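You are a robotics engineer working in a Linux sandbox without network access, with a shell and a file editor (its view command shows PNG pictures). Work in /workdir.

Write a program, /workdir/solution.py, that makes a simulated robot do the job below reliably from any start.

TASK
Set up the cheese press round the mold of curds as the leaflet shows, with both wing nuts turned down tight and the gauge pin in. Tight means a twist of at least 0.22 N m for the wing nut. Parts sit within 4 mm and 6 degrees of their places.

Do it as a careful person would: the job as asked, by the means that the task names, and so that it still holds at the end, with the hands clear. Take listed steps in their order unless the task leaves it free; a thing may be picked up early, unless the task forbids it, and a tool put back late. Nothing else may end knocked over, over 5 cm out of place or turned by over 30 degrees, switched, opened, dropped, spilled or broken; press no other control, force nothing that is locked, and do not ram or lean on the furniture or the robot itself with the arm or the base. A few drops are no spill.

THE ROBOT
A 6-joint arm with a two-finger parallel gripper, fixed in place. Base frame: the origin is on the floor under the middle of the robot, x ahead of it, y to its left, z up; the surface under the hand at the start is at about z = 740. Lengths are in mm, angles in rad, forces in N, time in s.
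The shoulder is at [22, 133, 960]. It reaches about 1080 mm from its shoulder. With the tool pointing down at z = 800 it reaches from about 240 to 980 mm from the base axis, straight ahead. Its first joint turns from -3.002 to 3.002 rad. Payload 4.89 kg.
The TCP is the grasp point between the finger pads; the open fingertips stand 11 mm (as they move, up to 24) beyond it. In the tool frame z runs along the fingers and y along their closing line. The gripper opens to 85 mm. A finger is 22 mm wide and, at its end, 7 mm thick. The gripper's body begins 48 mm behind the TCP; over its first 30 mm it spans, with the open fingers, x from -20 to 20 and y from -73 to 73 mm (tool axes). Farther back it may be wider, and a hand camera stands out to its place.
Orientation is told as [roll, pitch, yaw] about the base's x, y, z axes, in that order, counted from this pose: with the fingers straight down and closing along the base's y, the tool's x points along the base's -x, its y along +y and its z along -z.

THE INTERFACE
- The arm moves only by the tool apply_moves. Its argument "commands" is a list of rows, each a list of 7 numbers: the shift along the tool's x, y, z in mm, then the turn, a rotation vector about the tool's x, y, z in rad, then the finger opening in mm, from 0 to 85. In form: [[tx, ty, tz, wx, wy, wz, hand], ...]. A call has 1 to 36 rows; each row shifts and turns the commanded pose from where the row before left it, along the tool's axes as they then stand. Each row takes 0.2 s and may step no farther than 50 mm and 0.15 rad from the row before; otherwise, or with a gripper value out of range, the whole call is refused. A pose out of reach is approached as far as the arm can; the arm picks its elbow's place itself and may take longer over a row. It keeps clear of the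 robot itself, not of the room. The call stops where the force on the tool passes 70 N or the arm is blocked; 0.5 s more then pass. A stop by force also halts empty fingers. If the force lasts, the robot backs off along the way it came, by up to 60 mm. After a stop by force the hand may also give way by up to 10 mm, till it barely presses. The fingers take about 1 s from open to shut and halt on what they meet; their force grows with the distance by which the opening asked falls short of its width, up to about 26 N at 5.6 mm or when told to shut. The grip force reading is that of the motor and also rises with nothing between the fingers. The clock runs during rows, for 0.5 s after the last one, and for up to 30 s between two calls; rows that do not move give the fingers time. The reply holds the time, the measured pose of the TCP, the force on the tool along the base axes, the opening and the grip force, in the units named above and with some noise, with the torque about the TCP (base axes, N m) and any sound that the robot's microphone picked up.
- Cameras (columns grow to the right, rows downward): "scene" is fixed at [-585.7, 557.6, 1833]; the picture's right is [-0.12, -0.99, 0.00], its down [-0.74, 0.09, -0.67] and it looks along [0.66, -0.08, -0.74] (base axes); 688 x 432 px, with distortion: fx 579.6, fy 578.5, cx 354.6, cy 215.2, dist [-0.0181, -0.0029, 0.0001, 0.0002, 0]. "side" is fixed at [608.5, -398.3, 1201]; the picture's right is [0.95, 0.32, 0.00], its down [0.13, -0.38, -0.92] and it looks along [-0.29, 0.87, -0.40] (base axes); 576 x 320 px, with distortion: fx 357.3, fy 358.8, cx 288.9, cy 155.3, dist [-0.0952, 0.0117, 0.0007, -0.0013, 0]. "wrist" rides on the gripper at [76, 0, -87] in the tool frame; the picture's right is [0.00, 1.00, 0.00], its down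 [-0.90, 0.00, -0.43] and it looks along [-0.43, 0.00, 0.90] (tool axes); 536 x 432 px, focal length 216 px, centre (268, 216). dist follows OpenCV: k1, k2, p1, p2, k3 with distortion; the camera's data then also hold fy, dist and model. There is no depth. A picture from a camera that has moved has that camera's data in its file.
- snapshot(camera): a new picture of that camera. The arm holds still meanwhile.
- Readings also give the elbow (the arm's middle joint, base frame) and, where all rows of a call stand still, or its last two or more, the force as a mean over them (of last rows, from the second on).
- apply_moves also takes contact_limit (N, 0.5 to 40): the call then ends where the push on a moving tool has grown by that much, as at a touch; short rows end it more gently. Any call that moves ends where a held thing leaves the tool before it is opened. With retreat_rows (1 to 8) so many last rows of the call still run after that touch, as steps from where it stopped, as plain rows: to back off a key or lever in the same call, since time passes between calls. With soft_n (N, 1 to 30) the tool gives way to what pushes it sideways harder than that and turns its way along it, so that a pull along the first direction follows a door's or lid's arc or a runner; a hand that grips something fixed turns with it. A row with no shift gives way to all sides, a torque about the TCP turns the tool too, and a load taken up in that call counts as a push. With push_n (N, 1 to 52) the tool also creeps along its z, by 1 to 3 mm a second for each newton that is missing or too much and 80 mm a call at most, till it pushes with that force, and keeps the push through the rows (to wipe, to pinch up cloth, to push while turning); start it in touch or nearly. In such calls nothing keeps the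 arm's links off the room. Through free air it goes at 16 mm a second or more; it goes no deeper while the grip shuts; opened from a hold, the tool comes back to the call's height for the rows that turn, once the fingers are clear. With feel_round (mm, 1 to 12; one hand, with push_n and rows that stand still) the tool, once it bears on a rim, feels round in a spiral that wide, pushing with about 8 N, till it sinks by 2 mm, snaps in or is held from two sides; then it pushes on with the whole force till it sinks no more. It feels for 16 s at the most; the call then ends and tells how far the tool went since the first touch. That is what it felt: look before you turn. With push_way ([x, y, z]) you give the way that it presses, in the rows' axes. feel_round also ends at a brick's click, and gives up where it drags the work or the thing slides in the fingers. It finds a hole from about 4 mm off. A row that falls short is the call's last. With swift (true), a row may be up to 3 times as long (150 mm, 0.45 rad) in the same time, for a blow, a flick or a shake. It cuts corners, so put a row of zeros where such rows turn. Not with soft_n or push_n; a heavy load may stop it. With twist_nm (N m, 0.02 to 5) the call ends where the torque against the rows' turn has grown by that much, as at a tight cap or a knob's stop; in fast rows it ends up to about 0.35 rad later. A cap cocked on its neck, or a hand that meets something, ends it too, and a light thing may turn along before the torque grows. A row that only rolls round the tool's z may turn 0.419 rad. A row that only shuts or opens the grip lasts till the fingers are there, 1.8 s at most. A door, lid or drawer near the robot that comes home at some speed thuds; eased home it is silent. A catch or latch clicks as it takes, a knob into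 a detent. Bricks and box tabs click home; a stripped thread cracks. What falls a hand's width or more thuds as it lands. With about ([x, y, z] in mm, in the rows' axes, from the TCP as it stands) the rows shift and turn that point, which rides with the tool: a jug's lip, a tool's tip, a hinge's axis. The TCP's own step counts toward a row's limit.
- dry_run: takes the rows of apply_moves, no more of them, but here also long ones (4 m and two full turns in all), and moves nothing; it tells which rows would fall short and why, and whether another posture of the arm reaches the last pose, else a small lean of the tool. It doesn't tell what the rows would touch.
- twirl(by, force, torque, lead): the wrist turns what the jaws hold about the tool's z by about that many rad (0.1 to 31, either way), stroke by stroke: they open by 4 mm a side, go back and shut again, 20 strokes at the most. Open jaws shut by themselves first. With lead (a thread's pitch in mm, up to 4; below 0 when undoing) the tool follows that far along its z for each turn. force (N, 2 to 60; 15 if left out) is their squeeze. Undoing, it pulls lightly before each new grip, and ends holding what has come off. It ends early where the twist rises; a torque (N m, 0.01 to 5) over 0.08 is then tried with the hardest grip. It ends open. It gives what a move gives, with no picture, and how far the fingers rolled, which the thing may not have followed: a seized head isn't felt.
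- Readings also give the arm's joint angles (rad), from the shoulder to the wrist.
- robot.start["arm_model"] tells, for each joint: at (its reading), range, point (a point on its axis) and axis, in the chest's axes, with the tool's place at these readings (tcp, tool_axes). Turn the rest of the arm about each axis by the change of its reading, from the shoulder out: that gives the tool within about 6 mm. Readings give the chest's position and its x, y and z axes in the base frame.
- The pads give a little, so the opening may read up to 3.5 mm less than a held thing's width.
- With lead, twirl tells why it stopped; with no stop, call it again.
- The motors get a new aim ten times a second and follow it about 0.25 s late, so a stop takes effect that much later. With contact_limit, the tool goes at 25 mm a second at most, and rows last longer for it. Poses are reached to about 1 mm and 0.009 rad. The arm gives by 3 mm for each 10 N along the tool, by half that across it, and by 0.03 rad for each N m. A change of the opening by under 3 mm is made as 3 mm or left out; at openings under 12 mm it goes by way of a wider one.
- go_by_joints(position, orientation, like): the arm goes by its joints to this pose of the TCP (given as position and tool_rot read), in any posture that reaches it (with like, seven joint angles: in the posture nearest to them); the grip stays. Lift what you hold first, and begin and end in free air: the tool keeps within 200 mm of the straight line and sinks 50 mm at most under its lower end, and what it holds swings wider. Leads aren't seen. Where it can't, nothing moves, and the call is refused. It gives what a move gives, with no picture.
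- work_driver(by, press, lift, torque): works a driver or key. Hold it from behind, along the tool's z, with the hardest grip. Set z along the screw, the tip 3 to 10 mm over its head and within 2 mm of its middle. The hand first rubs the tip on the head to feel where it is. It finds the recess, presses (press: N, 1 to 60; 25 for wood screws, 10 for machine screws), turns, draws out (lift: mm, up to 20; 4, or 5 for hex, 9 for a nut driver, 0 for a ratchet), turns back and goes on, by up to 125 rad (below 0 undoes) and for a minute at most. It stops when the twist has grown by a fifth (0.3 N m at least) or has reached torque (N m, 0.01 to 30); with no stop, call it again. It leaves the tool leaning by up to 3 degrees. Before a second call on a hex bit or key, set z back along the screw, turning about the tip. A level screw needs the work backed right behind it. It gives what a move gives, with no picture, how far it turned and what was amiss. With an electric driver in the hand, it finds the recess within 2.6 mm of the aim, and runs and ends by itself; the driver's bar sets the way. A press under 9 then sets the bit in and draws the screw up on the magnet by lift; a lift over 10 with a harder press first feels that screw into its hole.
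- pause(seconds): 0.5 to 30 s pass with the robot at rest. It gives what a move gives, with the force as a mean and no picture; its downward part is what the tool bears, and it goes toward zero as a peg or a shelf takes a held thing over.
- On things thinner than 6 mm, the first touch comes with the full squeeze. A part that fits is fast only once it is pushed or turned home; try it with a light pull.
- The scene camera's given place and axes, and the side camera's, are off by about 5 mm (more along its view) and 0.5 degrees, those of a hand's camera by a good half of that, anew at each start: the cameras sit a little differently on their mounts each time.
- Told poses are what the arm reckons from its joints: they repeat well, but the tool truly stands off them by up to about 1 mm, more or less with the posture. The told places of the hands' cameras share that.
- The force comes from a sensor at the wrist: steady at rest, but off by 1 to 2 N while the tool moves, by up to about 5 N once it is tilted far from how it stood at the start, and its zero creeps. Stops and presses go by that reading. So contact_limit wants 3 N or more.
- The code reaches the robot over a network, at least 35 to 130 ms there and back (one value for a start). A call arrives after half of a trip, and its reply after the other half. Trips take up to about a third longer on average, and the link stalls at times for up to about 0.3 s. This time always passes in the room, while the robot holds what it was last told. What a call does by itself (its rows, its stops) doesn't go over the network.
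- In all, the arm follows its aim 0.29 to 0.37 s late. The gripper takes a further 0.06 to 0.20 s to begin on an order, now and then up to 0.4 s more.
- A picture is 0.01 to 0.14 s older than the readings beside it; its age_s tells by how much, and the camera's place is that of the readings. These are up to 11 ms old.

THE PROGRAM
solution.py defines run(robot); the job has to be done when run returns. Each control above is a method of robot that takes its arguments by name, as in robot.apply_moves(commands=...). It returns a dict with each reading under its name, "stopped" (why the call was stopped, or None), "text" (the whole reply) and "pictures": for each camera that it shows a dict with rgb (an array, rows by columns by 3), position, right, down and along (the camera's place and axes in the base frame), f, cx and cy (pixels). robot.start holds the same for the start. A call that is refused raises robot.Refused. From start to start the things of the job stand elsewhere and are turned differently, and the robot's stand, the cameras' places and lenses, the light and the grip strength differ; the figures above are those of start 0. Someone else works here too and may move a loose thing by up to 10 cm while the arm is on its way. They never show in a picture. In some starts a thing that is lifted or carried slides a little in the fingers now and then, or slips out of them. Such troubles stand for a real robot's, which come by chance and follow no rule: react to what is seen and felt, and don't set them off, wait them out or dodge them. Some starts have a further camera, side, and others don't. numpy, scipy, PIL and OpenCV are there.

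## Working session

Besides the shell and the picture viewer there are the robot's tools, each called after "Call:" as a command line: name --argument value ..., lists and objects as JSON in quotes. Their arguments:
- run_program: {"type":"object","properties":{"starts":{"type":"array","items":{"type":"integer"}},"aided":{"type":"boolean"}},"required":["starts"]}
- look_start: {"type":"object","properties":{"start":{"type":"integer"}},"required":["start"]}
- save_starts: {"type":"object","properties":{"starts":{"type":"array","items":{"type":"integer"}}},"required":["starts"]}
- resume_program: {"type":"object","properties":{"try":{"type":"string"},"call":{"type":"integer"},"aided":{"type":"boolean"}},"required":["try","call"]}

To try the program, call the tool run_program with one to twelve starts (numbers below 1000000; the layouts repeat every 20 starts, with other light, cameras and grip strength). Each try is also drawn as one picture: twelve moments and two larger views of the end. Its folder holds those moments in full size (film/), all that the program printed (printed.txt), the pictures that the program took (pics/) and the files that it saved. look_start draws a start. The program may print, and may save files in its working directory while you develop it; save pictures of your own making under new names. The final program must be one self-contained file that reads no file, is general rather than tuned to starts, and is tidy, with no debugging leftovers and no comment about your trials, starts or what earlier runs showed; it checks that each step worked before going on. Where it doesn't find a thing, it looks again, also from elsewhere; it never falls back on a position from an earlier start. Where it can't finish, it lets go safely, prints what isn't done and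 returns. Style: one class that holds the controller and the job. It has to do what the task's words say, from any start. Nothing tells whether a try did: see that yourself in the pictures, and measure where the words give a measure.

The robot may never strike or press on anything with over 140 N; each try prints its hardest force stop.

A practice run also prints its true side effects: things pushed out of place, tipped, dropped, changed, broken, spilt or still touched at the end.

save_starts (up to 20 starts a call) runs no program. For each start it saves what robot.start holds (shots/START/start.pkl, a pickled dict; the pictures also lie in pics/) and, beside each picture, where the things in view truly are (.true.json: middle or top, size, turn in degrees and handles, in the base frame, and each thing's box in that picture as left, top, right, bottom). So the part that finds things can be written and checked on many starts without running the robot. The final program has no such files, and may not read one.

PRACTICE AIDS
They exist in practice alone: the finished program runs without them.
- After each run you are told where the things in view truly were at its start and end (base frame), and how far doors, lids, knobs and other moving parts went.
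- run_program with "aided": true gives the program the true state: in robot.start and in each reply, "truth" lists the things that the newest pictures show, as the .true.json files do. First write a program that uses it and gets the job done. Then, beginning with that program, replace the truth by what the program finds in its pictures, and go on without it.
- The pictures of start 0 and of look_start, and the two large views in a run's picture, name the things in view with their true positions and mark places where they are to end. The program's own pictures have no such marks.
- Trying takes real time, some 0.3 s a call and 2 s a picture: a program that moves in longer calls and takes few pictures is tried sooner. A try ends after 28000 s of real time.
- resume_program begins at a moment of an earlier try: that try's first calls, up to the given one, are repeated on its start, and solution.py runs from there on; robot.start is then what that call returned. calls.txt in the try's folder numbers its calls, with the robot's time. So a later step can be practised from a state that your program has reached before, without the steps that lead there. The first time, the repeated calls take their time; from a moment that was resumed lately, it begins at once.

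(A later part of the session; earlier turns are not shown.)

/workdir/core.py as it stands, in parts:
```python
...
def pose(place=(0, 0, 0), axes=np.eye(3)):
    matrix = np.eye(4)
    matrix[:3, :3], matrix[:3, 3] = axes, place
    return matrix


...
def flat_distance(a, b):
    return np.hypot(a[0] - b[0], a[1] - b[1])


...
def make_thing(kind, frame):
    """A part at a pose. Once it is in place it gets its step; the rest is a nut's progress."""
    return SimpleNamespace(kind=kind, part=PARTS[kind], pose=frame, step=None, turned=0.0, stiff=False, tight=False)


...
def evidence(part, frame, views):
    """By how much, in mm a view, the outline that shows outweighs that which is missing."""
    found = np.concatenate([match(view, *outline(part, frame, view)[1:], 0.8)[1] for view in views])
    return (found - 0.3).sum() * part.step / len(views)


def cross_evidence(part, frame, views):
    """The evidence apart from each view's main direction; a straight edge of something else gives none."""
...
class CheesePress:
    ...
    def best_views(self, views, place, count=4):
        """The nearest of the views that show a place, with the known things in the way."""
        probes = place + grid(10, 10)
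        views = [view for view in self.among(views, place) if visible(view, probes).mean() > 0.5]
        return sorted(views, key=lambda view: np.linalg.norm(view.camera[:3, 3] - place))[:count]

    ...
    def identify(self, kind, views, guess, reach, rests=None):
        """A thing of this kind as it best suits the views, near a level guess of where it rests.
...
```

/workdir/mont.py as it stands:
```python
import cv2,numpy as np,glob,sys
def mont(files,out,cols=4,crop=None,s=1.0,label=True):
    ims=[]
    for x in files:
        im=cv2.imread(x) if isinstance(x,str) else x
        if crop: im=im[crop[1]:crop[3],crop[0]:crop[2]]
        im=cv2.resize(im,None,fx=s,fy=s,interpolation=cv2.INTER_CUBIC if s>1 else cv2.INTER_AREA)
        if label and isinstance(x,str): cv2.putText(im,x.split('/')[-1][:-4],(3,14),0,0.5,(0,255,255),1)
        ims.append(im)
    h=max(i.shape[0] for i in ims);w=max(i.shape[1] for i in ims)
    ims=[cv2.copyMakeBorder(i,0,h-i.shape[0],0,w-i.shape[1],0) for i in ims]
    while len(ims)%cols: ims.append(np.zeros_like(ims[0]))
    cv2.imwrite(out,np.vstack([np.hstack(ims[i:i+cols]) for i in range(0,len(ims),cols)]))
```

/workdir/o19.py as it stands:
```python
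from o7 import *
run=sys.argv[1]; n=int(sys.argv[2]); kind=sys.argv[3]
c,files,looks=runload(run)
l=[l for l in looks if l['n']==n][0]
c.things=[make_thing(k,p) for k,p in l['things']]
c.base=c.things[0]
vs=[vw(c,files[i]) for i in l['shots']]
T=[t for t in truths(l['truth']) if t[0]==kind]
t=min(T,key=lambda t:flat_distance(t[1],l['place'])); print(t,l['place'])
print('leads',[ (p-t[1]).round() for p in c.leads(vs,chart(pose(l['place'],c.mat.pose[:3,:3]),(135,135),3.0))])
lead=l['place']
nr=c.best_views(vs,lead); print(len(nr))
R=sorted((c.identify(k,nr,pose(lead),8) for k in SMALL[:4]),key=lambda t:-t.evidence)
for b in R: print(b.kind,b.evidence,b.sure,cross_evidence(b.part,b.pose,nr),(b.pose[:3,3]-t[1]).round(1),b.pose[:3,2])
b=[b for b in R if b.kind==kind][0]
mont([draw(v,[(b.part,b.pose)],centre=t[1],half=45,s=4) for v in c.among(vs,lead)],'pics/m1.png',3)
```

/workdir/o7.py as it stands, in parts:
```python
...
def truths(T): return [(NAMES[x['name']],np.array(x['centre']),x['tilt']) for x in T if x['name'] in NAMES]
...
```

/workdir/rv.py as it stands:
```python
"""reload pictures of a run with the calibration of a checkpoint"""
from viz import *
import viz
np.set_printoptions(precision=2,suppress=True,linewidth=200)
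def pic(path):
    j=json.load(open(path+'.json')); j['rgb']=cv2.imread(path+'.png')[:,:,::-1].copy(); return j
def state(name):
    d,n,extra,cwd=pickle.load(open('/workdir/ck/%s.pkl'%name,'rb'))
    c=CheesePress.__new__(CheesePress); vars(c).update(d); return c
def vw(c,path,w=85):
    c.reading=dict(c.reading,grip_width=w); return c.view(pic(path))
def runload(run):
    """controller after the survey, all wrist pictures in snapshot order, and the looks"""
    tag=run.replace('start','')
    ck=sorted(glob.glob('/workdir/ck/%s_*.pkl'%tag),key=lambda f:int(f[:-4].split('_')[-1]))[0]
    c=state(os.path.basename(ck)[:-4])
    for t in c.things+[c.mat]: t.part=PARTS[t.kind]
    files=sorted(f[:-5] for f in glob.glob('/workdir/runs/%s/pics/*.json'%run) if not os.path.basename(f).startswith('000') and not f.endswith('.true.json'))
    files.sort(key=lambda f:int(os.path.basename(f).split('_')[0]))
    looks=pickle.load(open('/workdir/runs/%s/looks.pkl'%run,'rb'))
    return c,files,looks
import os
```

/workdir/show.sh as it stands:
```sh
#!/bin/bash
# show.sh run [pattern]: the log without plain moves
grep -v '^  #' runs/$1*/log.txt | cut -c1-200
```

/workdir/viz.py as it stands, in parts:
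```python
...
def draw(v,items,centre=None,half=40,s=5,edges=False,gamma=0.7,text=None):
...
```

```bash
cd /workdir; ./show.sh 030_start58 | grep -v -E 'tap |reach|shows_press|study_slot' | sed -n '/top bar/,$p' | tail -75 | cut -c1-180; ls ck | grep 030_58; cat o14.py | head -30
```

```text
#569 pick collar z [ 0.02 -0.04 -1.  ] seen 0.51 w 8 8.10 grip [-0.43  0.   18.97]
#574 lay_aside collar [583.89 322.22 752.51] False
#580 find collar 0.63 47.92 [583.41 321.32 763.09] axis -0.00 err[-0.6  0.3  0.1] T90 True
#588 pick collar z [ 0.08 -0.15 -0.98] seen 0.47 w 8 8.10 grip [-0.47  0.   18.85]
#593 lay_aside collar [583.89 322.22 752.51] False
#599 find collar 0.63 47.60 [581.1  327.3  763.36] axis -0.00 err[-0.9 -0.7  0.4] T90 True
#607 pick collar z [ 0.07 -0.12 -0.99] seen 0.54 w 8 8.10 grip [-0.33  0.   17.96]
#612 lay_aside collar [583.89 322.22 752.51] False
#618 find collar 0.66 53.18 [582.55 322.57 762.9 ] axis -0.00 err[-0.5 -0.4 -0.1] T90 True
#625 pick collar z [ 0.04 -0.07 -1.  ] seen 0.53 w 8 8.10 grip [-0.15 -0.   18.57]
#630 lay_aside collar [583.89 322.22 752.51] False
#630 take FAILED[no grip on the collar would do] collar 0 0.15
#630 advance FAILED[no grip on the collar would do] collar 1133.00 4208.31 128.22
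#632 recover ?
#638 find collar 0.65 51.32 [582.14 324.25 762.86] axis 0.00 err[ 0.1 -0.8 -0.1] T90 True
#646 pick collar z [ 0.02 -0.03 -1.  ] seen 0.54 w 8 8.10 grip [-0.42 -0.   19.34]
#651 lay_aside collar [583.89 322.22 752.51] False
#657 find collar 0.62 46.36 [583.13 321.94 763.11] axis 0.00 err[-0.9 -0.1  0.1] T90 True
#665 pick collar z [-0.03  0.06 -1.  ] seen 0.50 w 8 8.10 grip [-0.64 -0.   18.59]
#670 lay_aside collar [583.89 322.22 752.51] False
#676 find collar 0.62 46.84 [584.35 321.08 763.15] axis -0.00 err[-0.7  0.1  0.2] T90 True
#684 pick collar z [ 0.02 -0.04 -1.  ] seen 0.55 w 8 8.10 grip [ 0.15 -0.   18.26]
#689 lay_aside collar [583.89 322.22 752.51] False
#695 find collar 0.64 49.62 [583.19 322.98 763.04] axis -0.00 err[-0.8 -0.   0. ] T90 True
#703 pick collar z [ 0.07 -0.13 -0.99] seen 0.57 w 8 8.10 grip [-0.53  0.   18.47]
#708 lay_aside collar [583.89 322.22 752.51] False
#708 take FAILED[no grip on the collar would do] collar 0 0.22
#708 advance FAILED[no grip on the collar would do] collar 1276.30 4850.28 147.13
#710 recover ?
#716 find collar 0.60 43.52 [579.94 328.3  763.09] axis 0.00 err[-0.1 -0.7  0.1] T90 True
#724 pick collar z [ 0.06 -0.1  -0.99] seen 0.52 w 8 8.10 grip [-1.04  0.   19.72]
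#729 lay_aside collar [583.89 322.22 752.51] False
#735 find collar 0.63 48.16 [585.64 318.94 762.94] axis -0.00 err[-0.4 -0.1 -0.1] T90 True
#743 pick collar z [-0.04  0.06 -1.  ] seen 0.50 w 8 8.10 grip [-0.75 -0.   18.96]
#748 lay_aside collar [583.89 322.22 752.51] False
#754 find collar 0.62 46.07 [583.73 321.37 762.99] axis -0.00 err[-0.3 -0.6 -0. ] T90 True
#762 pick collar z [-0.01  0.02 -1.  ] seen 0.62 w 8 8.10 grip [-0.11  0.   17.91]
#767 lay_aside collar [583.89 322.22 752.51] False
#773 find collar 0.64 48.88 [586.79 315.78 762.97] axis -0.00 err[-0.2 -0.2 -0. ] T90 True
#781 pick collar z [ 0.   -0.01 -1.  ] seen 0.53 w 8 8.10 grip [ 0.72  0.   18.62]
#786 lay_aside collar [583.89 322.22 752.51] False
#786 take FAILED[no grip on the collar would do] collar 0 0.19
#786 advance FAILED[no grip on the collar would do] collar 1422.20 5500.01 163.94
#788 recover ?
#794 find collar 0.62 46.05 [583.07 323.44 763.06] axis 0.00 err[ 0.1 -0.6  0.1] T90 True
#802 pick collar z [-0.04  0.07 -1.  ] seen 0.56 w 8 8.10 grip [ 0.64  0.   18.36]
#807 lay_aside collar [583.89 322.22 752.51] False
#813 find collar 0.63 47.07 [584.44 320.34 763.13] axis 0.00 err[-0.6 -0.7  0.1] T90 True
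#820 pick collar z [-0.01  0.03 -1.  ] seen 0.59 w 8 8.10 grip [ 0.07 -0.   19.08]
#825 lay_aside collar [583.89 322.22 752.51] False
#831 find collar 0.64 48.65 [583.3  321.97 763.09] axis 0.00 err[-0.7 -0.   0.1] T90 True
#839 pick collar z [ 0.08 -0.13 -0.99] seen 0.59 w 8 8.10 grip [-0.47  0.   19.11]
#844 lay_aside collar [583.89 322.22 752.51] False
#850 find collar 0.60 43.43 [583.34 322.89 763.22] axis -0.00 err[-0.7 -0.1  0.2] T90 True
#858 pick collar z [-0.04  0.07 -1.  ] seen 0.51 w 8 8.10 grip [-0.2   0.   20.05]
#863 lay_aside collar [583.89 322.22 752.51] False
#863 take FAILED[no grip on the collar would do] collar 0 0.24
#863 advance FAILED[no grip on the collar would do] collar 1565.60 6139.58 183.04
#865 recover ?
#871 find collar 0.60 44.76 [583.62 322.   763.17] axis 0.00 err[-0.4  0.   0.2] T90 True
#879 pick collar z [ 0.04 -0.07 -1.  ] seen 0.54 w 8 8.10 grip [ 0.92 -0.   19.21]
#884 lay_aside collar [583.89 322.22 752.51] False
#890 find collar 0.64 50.31 [582.95 323.01 763.03] axis 0.00 err[-0.  0.  0.] T90 True
#898 pick collar z [ 0.01 -0.02 -1.  ] seen 0.54 w 8 8.10 grip [-0.16 -0.   18.97]
#903 lay_aside collar [583.89 322.22 752.51] False
#909 find collar 0.62 46.25 [583.35 322.97 762.86] axis -0.00 err[-0.6 -0.  -0.1] T90 True
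#916 pick collar z [ 0.07 -0.12 -0.99] seen 0.53 w 8 8.10 grip [-0.12  0.   18.6 ]
#921 lay_aside collar [583.89 322.22 752.51] False
#927 find collar 0.64 48.51 [580.49 328.13 762.98] axis 0.00 err[-0.5  0.1 -0. ] T90 True
#934 pick collar z [-0.03  0.06 -1.  ] seen 0.56 w 8 8.10 grip [-0.06  0.   18.46]
#939 lay_aside collar [583.89 322.22 752.51] False
#939 take FAILED[no grip on the collar would do] collar 0 0.15
#939 advance FAILED[no grip on the collar would do] collar 1706.80 6696.51 202.50
#941 recover ?
#941 work FAILED[] (namespace(kind='collar', x=-95.0, height=164, drop=16, guide='rod') namespace(kind='nut', x=95.0, height=182.5, drop=4, guide='rod') namespace(kind='nut', x=-95
030_58_111.pkl
030_58_139.pkl
030_58_169.pkl
030_58_196.pkl
030_58_224.pkl
030_58_256.pkl
030_58_284.pkl
030_58_312.pkl
030_58_340.pkl
030_58_403.pkl
030_58_53.pkl
030_58_83.pkl
from rv import *
def put(c,p,r,w):
    tool=pose(p,tool_axes(*np.radians(r[::-1]))); j=c.posture(tool); J=np.zeros(7); J[c.turning]=j
    c.reading=dict(c.reading,position=np.array(p),tool_rot=np.radians(r),grip_width=w); c.reading['joint angles']=J; return tool
def st(name):
    c=state(name)
    for t in c.things+[c.mat]: t.part=PARTS[t.kind]
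    return c
if __name__=='__main__':
    c=st('028_57_82'); tool=put(c,[110.4,877.8,851.8],[0.3,0,81.5],4.3)
    m=c.known('mold')[0]; c.held=m; c.grip=pose([0.18,-43.5,36.39],tool[:3,:3].T@m.pose[:3,:3]); c.width=4.3; c.opening=0
    step=c.steps_left()[0]; slot=c.slot(step); P=c.placings(m,c.grip,4.3,slot); print(len(P),c.joints())
    hover=shifted(P[0].tool,(slot.drop+HOVER)*Z); lift=c.base.pose[2,3]+ROD_TOP+15-carry(hover@c.grip,m.part.skin)[:,2].min()
    goal=shifted(hover,lift*Z); print(goal[:3,3],c.posture(goal),c.way_to(goal) is None)
    for z in range(850,1120,30):
        t=shifted(tool,(z-851.8)*Z); print(z,arm_joints(c.arm,t,c.joints()),c.clearance(t,4,c.obstacles(),c.grip))
```

```bash
cd /workdir; grep -h ' aim ' runs/02[89]*/log.txt runs/030*/log.txt | awk '{$1="";print}' | grep -v FAILED | sed -E 's/\[.*\]/&/' | awk '{k=$2; if($2=="press"||$2=="top"){k=$2" "$3; s=$4} else s=$3; print k, s}' | sort | uniq -c; grep -h -E ' aim (spring|seat|collar)' runs/02[89]*/log.txt runs/030*/log.txt | grep -v ' 0.00 ' | cut -c1-120; ./show.sh 030_start58 | sed -n '/#403/,/#560/p' | grep -v -E 'reach|shows_press|study_slot' | cut -c1-170 | head -50
```

```text
      1 collar 0.00
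      9 collar 1.50
     12 dish 0.00
     12 follower 0.00
     12 mold 0.00
      9 nut 0.00
      2 pin 0.00
     13 press bar 0.00
     12 pusher 0.00
     13 seat 1.50
      1 seat 15.00
      1 seat 18.00
      8 seat 3.00
      1 seat 6.00
     23 spring 0.00
      9 top bar 0.00
#216 aim seat 3.00 [-0.  0. -1.]
#249 aim seat 3.00 [ 0.01 -0.01 -1.  ]
#220 aim seat 3.00 [ 0.  0. -1.]
#263 aim seat 3.00 [ 0.  0. -1.]
#235 aim seat 3.00 [ 0. -0. -1.]
#264 aim seat 3.00 [ 0.  0. -1.]
#256 aim seat 3.00 [ 0. -0. -1.]
#333 aim seat 15.00 [ 0.49  0.83 -0.27]
#260 aim seat 1.50 [ 0.  0. -1.]
#291 aim seat 1.50 [ 0.01  0.   -1.  ]
#291 aim seat 1.50 [ 0.  0. -1.]
#322 aim seat 1.50 [ 0.  0. -1.]
#485 aim collar 1.50 [ 0.  0. -1.]
#513 aim collar 1.50 [ 0. -0. -1.]
#423 aim seat 1.50 [ 0. -0. -1.]
#455 aim seat 1.50 [-0. -0. -1.]
#279 aim seat 1.50 [ 0. -0. -1.]
#311 aim seat 18.00 [ 0.49  0.83 -0.26]
#489 aim collar 1.50 [-0. -0. -1.]
#522 aim collar 1.50 [ 0.  0. -1.]
#270 aim seat 1.50 [ 0.  0. -1.]
#298 aim seat 1.50 [ 0.  0. -1.]
#219 aim seat 1.50 [ 0.01  0.01 -1.  ]
#248 aim seat 1.50 [-0. -0. -1.]
#385 aim collar 1.50 [-0. -0. -1.]
#413 aim collar 1.50 [ 0.01  0.   -1.  ]
#228 aim seat 1.50 [-0. -0. -1.]
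#255 aim seat 6.00 [ 0.5   0.5  -0.71]
#396 aim collar 1.50 [ 0. -0. -1.]
#424 aim collar 1.50 [ 0.  0. -1.]
#213 aim seat 1.50 [ 0.  0. -1.]
#241 aim seat 3.00 [ 0.5   0.5  -0.71]
#392 aim collar 1.50 [ 0.01  0.   -1.  ]
#403 check collar 0.65 0.57 [-0.57  0.1   0.33] [ 94.73   0.28 164.  ] err[-0.4  0.4  0.5] T0
#403 advance collar 703.90 2324.78 76.80
#409 find collar 0.62 42.28 [518.5  157.77 751.03] axis 0.00 err[-0.5 -0.2  0. ] T90 True
#416 pick collar z [ 0.02  0.   -1.  ] seen 0.51 w 21.60 21.30 grip [-0.34 -0.   18.38]
#421 lay_aside collar [583.89 322.22 752.51] False
#427 find collar 0.67 51.75 [581.24 322.52 762.92] axis 0.00 err[ 0.2 -0.5 -0.1] T90 True
#434 pick collar z [-0.  0. -1.] seen 0.65 w 8 8.10 grip [ 0.24  0.   18.77]
#439 lay_aside collar [583.89 322.22 752.51] False
#445 find collar 0.62 45.88 [582.62 322.48 762.89] axis -0.00 err[-0.4 -0.5 -0.1] T90 True
#452 pick collar z [-0.01  0.02 -1.  ] seen 0.63 w 8 8.10 grip [-0.26  0.   18.81]
#457 lay_aside collar [583.89 322.22 752.51] False
#463 find collar 0.64 48.87 [583.03 324.22 763.13] axis 0.00 err[0.  0.2 0.1] T90 True
#471 pick collar z [ 0.07 -0.12 -0.99] seen 0.53 w 8 8.10 grip [-1.08  0.   18.62]
#476 lay_aside collar [583.89 322.22 752.51] False
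#476 take FAILED[no grip on the collar would do] collar 0 0.22
#476 advance FAILED[no grip on the collar would do] collar 846.40 2966.85 91.17
#478 recover ?
#484 find collar 0.63 48.03 [584.51 320.08 762.96] axis 0.00 err[-0.5  0.1 -0. ] T90 True
#492 pick collar z [ 0.   -0.01 -1.  ] seen 0.58 w 8 8.10 grip [ 0.13  0.   19.33]
#497 lay_aside collar [583.89 322.22 752.51] False
#503 find collar 0.63 46.50 [582.95 323.79 763.3 ] axis 0.00 err[-0.  -0.2  0.3] T90 True
#511 pick collar z [ 0.08 -0.15 -0.99] seen 0.54 w 8 8.10 grip [ 0.02 -0.   18.87]
#516 lay_aside collar [583.89 322.22 752.51] False
#522 find collar 0.63 47.73 [580.92 326.42 762.91] axis 0.00 err[-0.1 -0.6 -0.1] T90 True
#530 pick collar z [-0.04  0.08 -1.  ] seen 0.55 w 8 8.10 grip [-0.39  0.   18.63]
#535 lay_aside collar [583.89 322.22 752.51] False
#541 find collar 0.58 40.48 [581.4  324.97 763.43] axis 0.00 err[-0.6 -0.   0.4] T90 True
#548 pick collar z [-0.03  0.05 -1.  ] seen 0.40 w 8 8.10 grip [ 0.22 -0.   18.98]
#553 lay_aside collar [583.89 322.22 752.51] False
#553 take FAILED[no grip on the collar would do] collar 0 0.13
#553 advance FAILED[no grip on the collar would do] collar 988.40 3592.72 110.37
#555 recover ?
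#561 find collar 0.62 44.86 [584.49 320.97 762.67] axis 0.00 err[-0.5 -0.  -0.3] T90 True
#569 pick collar z [ 0.02 -0.04 -1.  ] seen 0.51 w 8 8.10 grip [-0.43  0.   18.97]
#574 lay_aside collar [583.89 322.22 752.51] False
#580 find collar 0.63 47.92 [583.41 321.32 763.09] axis -0.00 err[-0.6  0.3  0.1] T90 True
#588 pick collar z [ 0.08 -0.15 -0.98] seen 0.47 w 8 8.10 grip [-0.47  0.   18.85]
#593 lay_aside collar [583.89 322.22 752.51] False
#599 find collar 0.63 47.60 [581.1  327.3  763.36] axis -0.00 err[-0.9 -0.7  0.4] T90 True
#607 pick collar z [ 0.07 -0.12 -0.99] seen 0.54 w 8 8.10 grip [-0.33  0.   17.96]
#612 lay_aside collar [583.89 322.22 752.51] False
#618 find collar 0.66 53.18 [582.55 322.57 762.9 ] axis -0.00 err[-0.5 -0.4 -0.1] T90 True
#625 pick collar z [ 0.04 -0.07 -1.  ] seen 0.53 w 8 8.10 grip [-0.15 -0.   18.57]
#630 lay_aside collar [583.89 322.22 752.51] False
#630 take FAILED[no grip on the collar would do] collar 0 0.15
#630 advance FAILED[no grip on the collar would do] collar 1133.00 4208.31 128.22
#632 recover ?
#638 find collar 0.65 51.32 [582.14 324.25 762.86] axis 0.00 err[ 0.1 -0.8 -0.1] T90 True
#646 pick collar z [ 0.02 -0.03 -1.  ] seen 0.54 w 8 8.10 grip [-0.42 -0.   19.34]
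#651 lay_aside collar [583.89 322.22 752.51] False
```

```bash
cd /workdir; for r in runs/02[589]* runs/030*; do echo "== $r: picks $(grep -c ' pick ' $r/log.txt)"; grep -E '^  #.*(left the tool|heard)' $r/log.txt | sed -E 's/ F=.* w=/ w=/' | cut -c1-210 | head -5; grep -E 'study_grip .* True' $r/log.txt | cut -c1-160 | head -5; done
```

```text
== runs/025_start20: picks 15
#410 study_grip mold True 0.55 0.67 [-0.27 -0.26  0.05] [-0.59  0.06  1.83] [ 0.63  0.04 -0.  ]
#566 study_grip seat True 0.45 0.69 [0.51 0.7  0.01] [-0.8   0.66  0.28] [-0.09 15.96 -0.01]
== runs/025_start21: picks 3
#176 study_grip mold True 0.22 0.45 [-0.25 -0.37 -0.  ] [-3.19 -0.82 -1.8 ] [-0.11 -0.34 -0.  ]
#178 study_grip mold True 0.45 0.63 [ 0.06 -0.19 -0.03] [ 0.59 -0.43 -2.59] [-0.11 -0.63 -0.  ]
== runs/025_start27: picks 0
== runs/025_start29: picks 17
== runs/028_start22: picks 18
#68 study_grip dish True 0.41 0.62 [ 0.61 -0.51  0.07] [0.07 0.15 3.82] [ 0.44  0.42 -0.  ]
#155 study_grip pusher True 0.57 0.81 [-0.61 -0.08  0.06] [-1.38 -0.11  2.09] [ 0.17 -0.25  0.  ]
== runs/028_start24: picks 19
#103 study_grip mold True 0.62 0.78 [-0.5   1.19  0.18] [-0.8   0.55  1.91] [-0.44 -0.57 -0.  ]
#161 study_grip pusher True 0.64 0.76 [ 0.34 -0.16  0.09] [ 0.19 -0.12  1.  ] [ 0.63 -0.09  0.  ]
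== runs/028_start46: picks 21
  #173 R851 apply n=9  t=302 p=[350.5 470.  926.6] r=[  0.   -0.6 132.3] w=25.3 g=0 j6=-1.54 stopped in row 6: the held thing left the tool; the commanded pose is now the measured one 
  #365 R1923 apply n=14  t=655 p=[697.1 385.4 911.9] r=[  0.1  -0.3 -45.4] w=19.6 g=0 j6=1.16 stopped in row 4: the held thing left the tool; the commanded pose is now the measured one 
#85 study_grip mold True 0.33 0.64 [ 1.18 -0.53  0.01] [ 1.23 -0.49  7.13] [ 0.29  0.78 -0.01]
#143 study_grip pusher True 0.55 0.75 [-0.01  0.16  0.06] [-0.85  0.01  2.15] [ 0.27 -0.22  0.  ]
== runs/028_start57: picks 23
#69 study_grip dish True 0.53 0.73 [0.74 0.79 0.11] [-0.18  0.04  3.22] [-1.44 -1.15 -0.04]
#167 study_grip follower True 0.34 0.66 [-0.   -0.14  0.01] [ 0.14 -0.1   7.  ] [-0.05 -1.75  0.  ]
== runs/029_start23: picks 8
#99 study_grip dish True 0.39 0.54 [0.6  0.64 0.09] [-0.08 -0.29  3.64] [-0.55 -0.01 -0.  ]
#189 study_grip pusher True 0.58 0.74 [0.45 0.02 0.06] [-0.22 -0.06  1.88] [ 0.12 -0.2   0.  ]
== runs/029_start42: picks 15
#201 study_grip pusher True 0.58 0.74 [-0.44  0.09  0.08] [-1.22 -0.08  1.77] [ 0.18 -0.28  0.  ]
#380 study_grip spring True 0.53 0.66 [-0.02 -0.03  0.02] [ 1.7  -0.03  9.9 ] [  0.13 -28.59   0.03]
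== runs/029_start66: picks 12
  #214 R1682 apply n=15  t=449 p=[112.4 624.3 884.8] r=[ 0.4  0.1 88.4] w=45.2 g=0 j6=-0.27 stopped in row 5: the held thing left the tool; the commanded pose is now the measured one 
#117 study_grip dish True 0.22 0.54 [ 0.07 -0.15  0.03] [ 0.27 -0.34 13.64] [-0.47  0.89  0.01]
#237 study_grip pusher True 0.65 0.78 [ 0.04 -0.1   0.13] [-0.62 -0.15  1.4 ] [ 0.33 -0.62  0.  ]
#265 study_grip press bar True 0.61 0.77 [ 0.13 -0.38  0.05] [ 0.53 -0.05  3.31] [-0.01 -0.3  -0.01]
== runs/029_start77: picks 17
  #470 R3237 apply n=18  t=872 p=[584.  348.2 956.3] r=[ -0.2  -0.3 -17.5] w=12.4 g=0 j6=0.68 stopped in row 10: the held thing left the tool; the commanded pose is now the measured one {'heard': 'thud', 'harde
#134 study_grip mold True 0.33 0.64 [-1.17 -0.59  0.02] [-1.43 -0.64  8.32] [ 0.87 -0.18  0.  ]
#206 study_grip pusher True 0.59 0.75 [-0.7   0.05  0.07] [-1.37  0.05  1.81] [ 0.05  0.01 -0.  ]
#440 study_grip top bar True 0.56 0.72 [0.74 0.04 0.09] [0.56 0.01 2.6 ] [ 0.04 -0.77 -0.02]
== runs/030_start34: picks 17
  #191 R1104 apply n=3 {'contact_limit': 15.0} t=370 p=[145.  632.6 820.3] r=[ 0.2  0.  79.4] w=45.6 g=0 j6=-0.16 stopped in row 3: the held thing left the tool; the commanded pose is now the measured one 
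  #323 R1906 apply n=11  t=591 p=[ 570.4  464.2 1019.1] r=[-0.4  0.  30. ] w=7.6 g=0 j6=0.02 stopped in row 11: the held thing left the tool; the commanded pose is now the measured one {'heard': 'thud'}
#108 study_grip dish True 0.39 0.71 [0.32 0.85 0.08] [-0.47 -0.08  4.68] [-1.02 -0.92 -0.02]
== runs/030_start47: picks 17
#163 study_grip pusher True 0.52 0.73 [ 0.11 -0.07  0.06] [-0.72 -0.12  2.1 ] [ 0.22 -0.68  0.  ]
#355 study_grip top bar True 0.39 0.67 [-0.61 -0.47  0.05] [-0.13 -0.06  4.39] [ 0.   -0.6  -0.03]
== runs/030_start48: picks 17
  #517 R3540 apply n=2  t=915 p=[387.1 766.1 971.6] r=[ 159.6  -89.6 -117.6] w=33.6 g=0 j6=0.00 stopped in row 1: the held thing left the tool; the commanded pose is now the measured one {'heard': 'thud'}
#69 study_grip dish True 0.44 0.66 [0.55 0.83 0.09] [0.23 0.09 3.24] [-1.44 -0.12  0.01]
== runs/030_start58: picks 41
#69 study_grip dish True 0.45 0.66 [0.75 0.88 0.09] [ 0.43 -0.01  3.41] [-1.35 -0.64 -0.02]
#154 study_grip pusher True 0.56 0.76 [0.02 0.04 0.06] [-0.64  0.04  1.96] [ 0.06 -0.12  0.  ]
```

```bash
cd /workdir; ./show.sh 030_start47 | grep -v -E 'reach|shows_press|study_slot|tap |stroke' | sed -n '/check collar/,$p' | cut -c1-170 | head -90; ./show.sh 030_start47 | grep survey | cut -c1-1500; grep survey runs/030_start47/log.txt
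```

```text
#395 check collar 0.60 0.51 [-0.09  0.13 -0.76] [ 94.62   0.17 164.  ] err[0.1 0.4 0.2] T0
#395 advance collar 738.10 2514.30 87.48
#401 find collar 0.61 50.55 [832.75 240.69 744.22] axis 1.00 err[-0.3 -0.3  0.2] T0 True
#411 pick collar z [-0. -0. -1.] seen 0.58 w 21.60 21.10 grip [ 4.99  0.   19.95]
#411 take collar 0 0.49
#413 study_grip collar False 0.46 0.48 [-0.28 -0.21  0.01] [-1.22 -0.13  1.37] [-0.13  2.54  0.01]
#413 aim collar 1.50 [ 0.01  0.   -1.  ]
#420 lower collar 1 0.89
#426 check collar 0.64 0.35 [-0.22 -1.47 -1.13] [-94.13  -0.36 164.  ] err[0.1 0.3 0.2] T0
#426 advance collar 789.40 2794.23 89.36
#432 find nut 0.47 40.50 [516.43 157.35 749.28] axis 0.00 err[ 0.4  0.3 -0.7] T89 True
#442 pick nut z [ 0.07  0.07 -1.  ] seen 0.56 w 15 16.80 grip [-7.25 -2.5  17.32]
#447 lay_aside nut [549.98 201.3  752.21] False
#453 scan [433. -61.] (nut)
#459 find nut 0.50 48.83 [553.22 199.13 760.24] axis -0.00 err[ 0.2 -0.9  0.2] T90 True
#468 pick nut z [ 0.  0. -1.] seen 0.42 w 42 41.70 grip [ 3.08 -0.   15.14]
#468 take nut 0 1.27
#470 study_grip nut False 0.44 0.51 [-0.81  0.03  0.01] [-1.23 -0.    1.47] [-0.41  5.43  0.37]
#474 follow_base 0.59 False
#476 study_grip nut False 0.44 0.48 [-1.07 -0.2  -0.02] [-1.02 -0.08  0.79] [-0.41  5.61  0.57]
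#476 aim nut 0.00 [0.82 0.57 0.01]
#484 lower nut 0 1.56
#490 check nut 0.52 0.25 [-0.88 -0.38 -0.09] [ 94.64  -0.88 182.5 ] err[-0.2 -0.3 -0.3] T0
#507 turn_down True False err[-0.2 -0.3 -1. ] T0
#507 advance nut 950.30 3696.30 101.76
#523 scan [428. -66.] (nut)
#529 scan [-449.  138.] (nut)
#535 scan [-141.    4.] (nut)
#541 scan [484. 131.] (nut)
#547 scan [-439. -156.] (nut)
#553 scan [ 473. -133.] (nut)
#559 scan [-525.   76.] (nut)
#565 scan [-305. -184.] (nut)
#571 scan [486.  71.] (nut)
#577 scan [-479.  138.] (nut)
#583 scan [-475. -165.] (nut)
#589 scan [-405.    9.] (nut)
#595 scan [-525.   13.] (nut)
#602 scan [531.  -7.] ()
#608 scan [432. -63.] (nut)
#624 scan [425. -60.] ()
#630 scan [432. -63.] (nut)
#646 scan [-449.  138.] (nut)
#652 scan [431. -66.] ()
#658 find nut 0.45 36.05 [730.44 146.18 748.25] axis -0.56 err[-0.6  0.2  0.2] T126 True
#662 push_clear nut True [ 0.71 -0.71  0.  ]
#668 scan [467. -64.] (nut)
#684 scan [446. -61.] (nut)
#690 scan [-449.  138.] (nut)
#696 scan [484. 131.] (nut)
#702 scan [ 473. -133.] (nut)
#708 scan [-436. -171.] (nut)
#714 scan [-525.   76.] (nut)
#720 scan [483.  74.] (nut)
#726 scan [-469. -174.] (nut)
#732 scan [-302. -187.] (nut)
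#738 scan [-479.  138.] (nut)
#744 scan [-525.   13.] (nut)
#751 scan [531.  -7.] (nut)
#757 scan [-530.  139.] (nut)
#763 scan [531.  47.] (nut)
#763 find FAILED[the nut is nowhere to be seen] nut ? ? ? axis ? ? False
#763 take FAILED[the nut is nowhere to be seen] nut 0 ?
#763 advance FAILED[the nut is nowhere to be seen] nut 1649.80 5749.55 341.42
#765 recover ?
#781 scan [443. -57.] (nut)
#787 scan [-141.    7.] (nut)
#793 scan [483.  74.] ()
#799 find nut 0.44 34.80 [748.08 134.35 747.59] axis -0.55 err[ 1.1  0.4 -0.4] T126 True
#809 pick nut z [ 0.  0. -1.] seen 0.44 w 42 42.10 grip [10.01  0.05 15.08]
#814 lay_aside nut [719.68 229.61 752.21] False
#820 find nut 0.51 50.60 [719.97 230.74 760.48] axis -0.00 err[-0.  -0.3 -0.5] T90 True
#830 pick nut z [ 0.  0. -1.] seen 0.48 w 42 41.70 grip [ 4.36  0.   14.06]
#830 take nut 0 1.26
#832 study_grip nut False 0.45 0.47 [ 0.49 -0.13  0.02] [-0.93 -0.04  2.16] [-0.26  0.74  0.18]
#836 follow_base 0.58 False
#838 study_grip nut False 0.47 0.49 [ 0.41 -0.15  0.01] [-0.71 -0.02  1.81] [-0.29  1.8   0.3 ]
#838 aim nut 0.00 [0.76 0.65 0.  ]
#846 lower nut 0 0.58
#852 check nut 0.53 0.29 [-0.43  0.23 -0.16] [-95.47  -0.13 182.5 ] err[ 0.3 -0.2 -0.3] T0
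#869 turn_down True False err[ 0.3 -0.2 -1. ] T0
#869 advance nut 1868.70 6775.21 365.71
#878 turn_down True False err[-0.1 -0.4 -0.3] T0
#878 advance pin 1892.30 6908.60 365.99
#886 turn_down True False err[ 0.3 -0.2 -0.3] T0
#886 advance pin 1914.20 7032.60 366.24
#894 turn_down True False err[-0.1 -0.4 -0.5] T0
#894 advance pin 1937.00 7164.61 366.57
#902 turn_down True False err[ 0.3 -0.2 -0.5] T0
#902 advance pin 1959.10 7283.53 366.86
#65 survey [ -0.04 -35.49 -26.01] () ((dish err[-1.  -0.5  0.2] T0 ev245 t0) (mold err[ 0.6 -0.4  0.7] T0 ev253 t0) (follower err[0.6 0.3 0.7] T0 ev183 t0) (press bar err[0.3 0.1 0.2] T0 ev459 t0) (to
#65 survey [ -0.04 -35.49 -26.01] () ((dish err[-1.  -0.5  0.2] T0 ev245 t0) (mold err[ 0.6 -0.4  0.7] T0 ev253 t0) (follower err[0.6 0.3 0.7] T0 ev183 t0) (press bar err[0.3 0.1 0.2] T0 ev459 t0) (top bar err[-0.5 -0.3  0.2] T0 ev394 t0) (pusher err[ 0.9 -0.4  0.2] T0 ev106 t0) (pin err[ 0.6  0.7 33.2] T0 ev78 t0) (collar err[-0.1 -0.4  0.2] T0 ev82 t0) (collar err[-0.1 -0.1  0.2] T0 ev63 t0) (seat err[-0.  -0.2  0.2] T0 ev71 t0) (seat err[ 0.3 -0.5  0.2] T0 ev83 t0) (spring err[0.  0.2 0.2] T0 ev74 t0) (spring err[ 0.5 -0.2  0.2] T0 ev53 t0) (nut err[ 0.5 -0.1 -0.4] T89 ev41 t90) (nut err[ 0.6 -0.1 -0.3] T139 ev40 t138))
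```

```bash
cd /workdir; cat o7.py | head -40; cat o9.py; for n in 523 608 630 668 684 781; do python3 o19.py 030_start47 $n nut 2>&1 | cut -c1-200; done
```

```text
from rv import *
import sys,time
def truths(T): return [(NAMES[x['name']],np.array(x['centre']),x['tilt']) for x in T if x['name'] in NAMES]
def recal(c,files):
    views=[vw(c,f) for f in files[1:5]]
    calibrate_roughly(views); calibrate(views,c.base); c.mount_error=inverse(told_camera(views[0].picture))@views[0].camera
    return views
if __name__=='__main__':
  for run in sys.argv[1:]:
    c,files,looks=runload(run); views=recal(c,files)
    c.things=[t for t in c.things if t.kind in('base','leaflet')]
    T=truths(json.load(open('shots/%d/all.json'%(int(run.split('start')[1])%20))))
    def near(p):
        d=[flat_distance(p,t[1]) for t in T]; i=np.argmin(d); return '%s%d'%(T[i][0][:3],T[i][2]) if d[i]<16 else '-'
    vs=[vw(c,files[i]) for l in looks if l['by'] in('survey','overview') for i in l['shots']][:5]
    area=chart(c.mat.pose@pose(-40*Y),(540,210),3.0)
    for V in (views+vs,vs):
        c.things=[t for t in c.things if t.kind in('base','leaflet')]
        t=time.time(); c.scan_large(V,area); t1=time.time()
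        print(run,[(x.kind[:3],near(x.pose[:3,3]),round(float(x.seen),2)) for x in c.things[2:] if x.kind!='stand'],'%.1f'%(t1-t))
        print('    ',' '.join(near(p) for p in c.leads(V,area)),'%.1f'%(time.time()-t1))
from o7 import *
rng=np.random.default_rng(1)
def cases(run,maxd=100):
    c,files,looks=runload(run); recal(c,files)
    c.things=[t for t in c.things if t.kind not in SMALL or t.kind=='pin']
    T0=truths(json.load(open('shots/%d/all.json'%(int(run.split('start')[1])%20))))
    for l in looks:
        if l['by'] in('survey','overview') or len(l['shots'])<2: continue
        T=truths(l['truth']) if l['truth'] else T0
        T=[t for t in T if t[0] in SMALL[:4] and flat_distance(t[1],l['place'])<maxd]
        if T:
            vs=[vw(c,files[i]) for i in l['shots']]
            for t in T: yield c,l,vs,t
if __name__=='__main__':
  ims=[];n=0;t0=time.time()
  for run in sys.argv[2:]:
    for c,l,vs,(kind,p,tilt) in cases(run):
        lead=p+np.r_[rng.normal(0,2.5,2),0]; lead[2]=c.floor(lead[None])[0]+6
        nr=c.best_views(vs,lead)
        if len(nr)<2: continue
        R=sorted((c.identify(k,nr,pose(lead),8) for k in SMALL[:4]),key=lambda t:-t.evidence); b=R[0]
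        tl=np.degrees(np.arccos(np.clip(b.pose[2,2],-1,1))); dt=abs(tl-tilt) if kind=='nut' else min(abs(tl-tilt),abs(180-tl-tilt))
        bad=b.kind!=kind or not b.sure or dt>7 or np.linalg.norm(b.pose[:3,3]-p)>2.6; n+=1
        if bad or b.evidence<50:
            txt='%s %s%d d%.0f n%d-> %s t%.0f ev%.0f x%.0f e%s 2nd %s%.0f'%(run[-2:],kind,tilt,flat_distance(p,l['place']),len(nr),b.kind,tl,b.evidence,cross_evidence(b.part,b.pose,nr),(b.pose[:3,3]-p).round(1),R[1].kind,R[1].evidence)
            print('BAD ' if bad else 'weak',txt)
            if bad: ims+=[draw(v,[(b.part,b.pose)],centre=p,half=30,s=4,text=txt[:28] if i==0 else None) for i,v in enumerate((nr*2)[:3])]
  print(n,'cases %.2f s each'%((time.time()-t0)/n))
  if ims: mont(ims[:54],'pics/%s.png'%sys.argv[1],9)
('nut', array([731., 146., 748.]), 126) [725.51 146.88 746.22]
leads [array([-156.,   41.,   10.]), array([-196.,    1.,   -2.]), array([ -5., -59.,  -2.]), array([58., 22., -2.]), array([-10.,  -8.,  -2.]), array([-120.,  -37.,   10.]), array([ -95., -101.,   -2
3
nut 22.6826375948305 False 12.210777281777501 [ 0.  -0.1  0.2] [ 0.77 -0.22 -0.6 ]
collar 1.5363515199911106 False -2.8320268793071652 [-2.8  7.6  0.2] [ 0.77 -0.63  0.05]
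seat -1.0229942117718906 False -3.0790060990690615 [-6.3  8.2  6. ] [ 0.95 -0.31 -0.05]
spring -27.437469551255774 False -31.371286273662093 [-0.7  5.3  1.8] [-0.41 -0.82  0.4 ]
('nut', array([731., 146., 748.]), 126) [730.56 146.28 747.11]
leads [array([-151.,   41.,   10.]), array([-191.,    0.,   10.]), array([63., 22., -2.]), array([ -3., -57.,  -2.]), array([ 57., -99.,  -2.]), array([21., 81., 10.]), array([-145.,  -46.,   10.]), a
0
Traceback (most recent call last):
  File "/workdir/o19.py", line 13, in <module>
    R=sorted((c.identify(k,nr,pose(lead),8) for k in SMALL[:4]),key=lambda t:-t.evidence)
  File "/workdir/o19.py", line 13, in <genexpr>
    R=sorted((c.identify(k,nr,pose(lead),8) for k in SMALL[:4]),key=lambda t:-t.evidence)
              ~~~~~~~~~~^^^^^^^^^^^^^^^^^^^
  File "/workdir/core.py", line 1121, in identify
    frame = best_pose(part, guesses, views, np.vstack([grid(reach, 2.0) + z * Z for z in floors - floors[-1]]))
  File "/workdir/core.py", line 670, in best_pose
    return max(fits, key=lambda frame: evidence(part, frame, views))
  File "/workdir/core.py", line 670, in <lambda>
    return max(fits, key=lambda frame: evidence(part, frame, views))
                                       ~~~~~~~~^^^^^^^^^^^^^^^^^^^^
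  File "/workdir/core.py", line 641, in evidence
    found = np.concatenate([match(view, *outline(part, frame, view)[1:], 0.8)[1] for view in views])
ValueError: need at least one array to concatenate
('nut', array([731., 146., 748.]), 126) [730.79 146.39 748.  ]
leads [array([-151.,   41.,   10.]), array([-191.,    0.,   10.]), array([ -2., -57.,  -2.]), array([63., 22., -2.]), array([138.,  53.,  -2.]), array([21., 81., 10.]), array([-144.,  -46.,   10.]), a
0
Traceback (most recent call last):
  File "/workdir/o19.py", line 13, in <module>
    R=sorted((c.identify(k,nr,pose(lead),8) for k in SMALL[:4]),key=lambda t:-t.evidence)
  File "/workdir/o19.py", line 13, in <genexpr>
    R=sorted((c.identify(k,nr,pose(lead),8) for k in SMALL[:4]),key=lambda t:-t.evidence)
              ~~~~~~~~~~^^^^^^^^^^^^^^^^^^^
  File "/workdir/core.py", line 1121, in identify
    frame = best_pose(part, guesses, views, np.vstack([grid(reach, 2.0) + z * Z for z in floors - floors[-1]]))
  File "/workdir/core.py", line 670, in best_pose
    return max(fits, key=lambda frame: evidence(part, frame, views))
  File "/workdir/core.py", line 670, in <lambda>
    return max(fits, key=lambda frame: evidence(part, frame, views))
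                                       ~~~~~~~~^^^^^^^^^^^^^^^^^^^^
  File "/workdir/core.py", line 641, in evidence
    found = np.concatenate([match(view, *outline(part, frame, view)[1:], 0.8)[1] for view in views])
ValueError: need at least one array to concatenate
('nut', array([747., 134., 748.]), 126) [755.19 121.43 748.25]
leads [array([-142.,   28.,   10.]), array([-183.,  -13.,   10.]), array([ 10., -74.,  -2.]), array([ -75., -121.,   -2.]), array([  70., -121.,   -2.]), array([-100.,   36.,   10.]), array([-83.,  62
0
Traceback (most recent call last):
  File "/workdir/o19.py", line 13, in <module>
    R=sorted((c.identify(k,nr,pose(lead),8) for k in SMALL[:4]),key=lambda t:-t.evidence)
  File "/workdir/o19.py", line 13, in <genexpr>
    R=sorted((c.identify(k,nr,pose(lead),8) for k in SMALL[:4]),key=lambda t:-t.evidence)
              ~~~~~~~~~~^^^^^^^^^^^^^^^^^^^
  File "/workdir/core.py", line 1121, in identify
    frame = best_pose(part, guesses, views, np.vstack([grid(reach, 2.0) + z * Z for z in floors - floors[-1]]))
  File "/workdir/core.py", line 670, in best_pose
    return max(fits, key=lambda frame: evidence(part, frame, views))
  File "/workdir/core.py", line 670, in <lambda>
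    return max(fits, key=lambda frame: evidence(part, frame, views))
                                       ~~~~~~~~^^^^^^^^^^^^^^^^^^^^
  File "/workdir/core.py", line 641, in evidence
    found = np.concatenate([match(view, *outline(part, frame, view)[1:], 0.8)[1] for view in views])
ValueError: need at least one array to concatenate
('nut', array([747., 134., 748.]), 126) [742.48 138.39 746.22]
leads [array([-155.,   45.,   10.]), array([-195.,    4.,   10.]), array([ -5., -55.,  -2.]), array([57., 28., -2.]), array([ 55., -97.,  -2.]), array([-149.,  -42.,   10.]), array([ -91., -100.,   -2
3
nut 30.86552031233002 False 12.565679123671925 [ 1.   0.3 -0.5] [ 0.83  0.03 -0.56]
spring 8.10933158039012 False -17.55487877237995 [-3.1  0.2  7.2] [0.01 0.   1.  ]
seat 3.2419137268804814 False -1.1320958406122619 [-8.   4.4  4.2] [ 1.   -0.06 -0.02]
collar 1.6888886114289638 False -4.001113237403382 [-8.   4.6  5.7] [ 1.   -0.04 -0.03]
('nut', array([747., 134., 748.]), 126) [742.48 142.63 746.22]
leads [array([-155.,   49.,   10.]), array([ -2., -53.,  -2.]), array([ 53., -95.,  -2.]), array([57., 32., -2.]), array([-41., -61.,  -2.]), array([-149.,  -38.,   10.]), array([-94., -93.,  -2.]), a
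3
seat 2.431112695548372 False -2.590583081665199 [-9.5  8.6  6.4] [ 0.97 -0.24 -0.05]
collar 1.0375676007346897 False -4.074134538952674 [-0.9  5.   3. ] [ 0.83 -0.13  0.54]
nut -7.385211120374187 False -2.53810062174639 [-4.  0. -0.] [-0.07  0.05  1.  ]
spring -15.453643773663154 False -15.366412306108876 [-1.6  2.1  4.8] [-0.02  0.05  1.  ]
```

```bash
cd /workdir; cat viz.py | head -40; cat > o23.py <<'E'
from o7 import *
run=sys.argv[1]; kind=sys.argv[2]
c,files,looks=runload(run); ims=[]
for n in map(int,sys.argv[3:]):
    l=[l for l in looks if l['n']==n][0]
    c.things=[make_thing(k,p) for k,p in l['things']]; c.base=c.things[0]
    T=[t for t in truths(l['truth']) if t[0]==kind]
    t=min(T,key=lambda t:flat_distance(t[1],l['place']))
    c.things=[x for x in c.things if not(x.kind==kind and flat_distance(x.pose[:3,3],t[1])<40)]
    vs=[vw(c,files[i]) for i in l['shots']]
    nr=c.best_views(vs,l['place']); t0=time.time()
    b=c.identify(kind,nr,pose(l['place']),8)
    print(n,t[1:],len(nr),'ev %.0f x %.0f seen %.2f'%(b.evidence,cross_evidence(b.part,b.pose,nr),b.seen),b.sure,(b.pose[:3,3]-t[1]).round(1),b.pose[:3,2],[round(float(evidence(b.part,b.pose,[v]))) for v in nr],'%.1fs'%(time.time()-t0))
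    ims+=[draw(v,[(b.part,b.pose)],centre=t[1],half=35,s=4) for v in (nr*2)[:3]]+[draw(v,[],centre=t[1],half=35,s=4) for v in (nr*2)[:3]]
mont(ims,'pics/m1.png',6)
E
python3 o23.py 030_start47 nut 523 608 630 684 781
```

```text
from core import *
import core,pickle,json,glob
from mont import mont
a_=0.4307;b_=np.sqrt(1-a_*a_)
NOMINAL=pose([76.3,.4,-85.5],np.array([[0,-b_,-a_],[1,0,0],[0,-a_,b_]]))
def view_of(p,err,opening=85):
    cam=told_camera(p); tool=cam@inverse(NOMINAL)
    v=make_view(p,cam@err,[([s for i,s in enumerate(hand(opening+0)) if i not in(1,2)],tool)]); v.tool=tool; return v
def draw(v,items,centre=None,half=40,s=5,edges=False,gamma=0.7,text=None):
    if centre is None: centre=items[0][1][:3,3]
    c=project(v,np.array(centre,float)); x0,y0=(c-half).round().astype(int)
    im=np.asarray(v.picture['rgb'])[:,:,::-1]
    im=cv2.warpAffine(np.ascontiguousarray(im),np.array([[s,0,-x0*s],[0,s,-y0*s]],float),(int(2*half*s),int(2*half*s)),flags=cv2.INTER_CUBIC)
    im=(255*(im/255.)**gamma).astype(np.uint8)
    if edges:
        for p,w in zip(v.places,v.weights):
            q=((p-(x0,y0))*s).round().astype(int)
            if (q>=0).all() and (q<len(im)).all(): cv2.circle(im,tuple(map(int,q)),1,(0,int(255*w),255),-1)
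    for part,f in items:
        _,px,n=outline(part,f,v)
        if len(px)==0: continue
        w=match(v,px,n,.8)[1]
        for p,ww in zip(px,w): cv2.circle(im,tuple(map(int,((p-(x0,y0))*s).round())),1,(0,255,0) if ww>.4 else (255,0,255),-1)
    if text: cv2.putText(im,text,(3,14),0,0.45,(0,255,255),1)
    return im
NAMES={'cheese press base':'base','whey dish':'dish','curd mold':'mold','follower disc':'follower','pusher block':'pusher','press bar':'press bar','top bar':'top bar','spring seat':'seat','press spring':'spring','brass collar':'collar','gauge pin':'pin','wing nut':'nut'}
def dataset(path,n=8,fw=4):
    d=pickle.load(open(path+'/shots.pkl','rb'))
    d['truth']=[dict(x,kind=NAMES[x['name']]) for x in d['truth'] if x['name'] in NAMES]
    m=np.array([inverse(pose(p['reading']['position'],tool_axes(*p['reading']['tool_rot'][::-1])))@told_camera(p) for p in d['shots']]).mean(0)
    NOMINAL[:]=pose(m[:3,3],Rotation.from_matrix(m[:3,:3]).as_matrix())
    d['views']=[view_of(p,np.eye(4)) for p in d['shots']]
    for v in d['views']: v.tag=v.picture['tag']
    d['things']=[SimpleNamespace(kind=x['kind'],part=PARTS[x['kind']],pose=pose(np.array(x['centre'])-(75*Z if x['kind']=='base' else 0),turn(Z*np.radians(x['yaw'])))) for x in d['truth']]
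    d['err']=calibrate(d['views'][:n],[t for t in d['things'] if t.kind in('base','press bar','top bar')],fw)
    for v in d['views'][n:]: v.camera=v.camera@d['err']
    return d
def hough(frame,views,rs,zs):
    H=np.zeros((len(zs),len(rs)))
    for i,z in enumerate(zs):
523 (array([731., 146., 748.]), 126) 3 ev 23 x 12 seen 0.39 False [ 0.  -0.1  0.2] [ 0.77 -0.22 -0.6 ] [31, 21, 15] 0.4s
608 (array([731., 146., 748.]), 126) 3 ev 30 x 16 seen 0.42 False [-0.4  0.4  0.3] [ 0.78 -0.28 -0.56] [50, 17, 24] 0.4s
630 (array([731., 146., 748.]), 126) 3 ev 31 x 18 seen 0.43 False [-0.8  0.1  0.1] [ 0.77 -0.26 -0.58] [32, 29, 32] 0.4s
684 (array([747., 134., 748.]), 126) 3 ev 31 x 13 seen 0.42 False [ 1.   0.3 -0.5] [ 0.83  0.03 -0.56] [35, 25, 32] 0.3s
781 (array([747., 134., 748.]), 126) 3 ev -7 x -3 seen 0.26 False [-4.  0. -0.] [-0.07  0.05  1.  ] [-22, 15, -14] 0.3s
```

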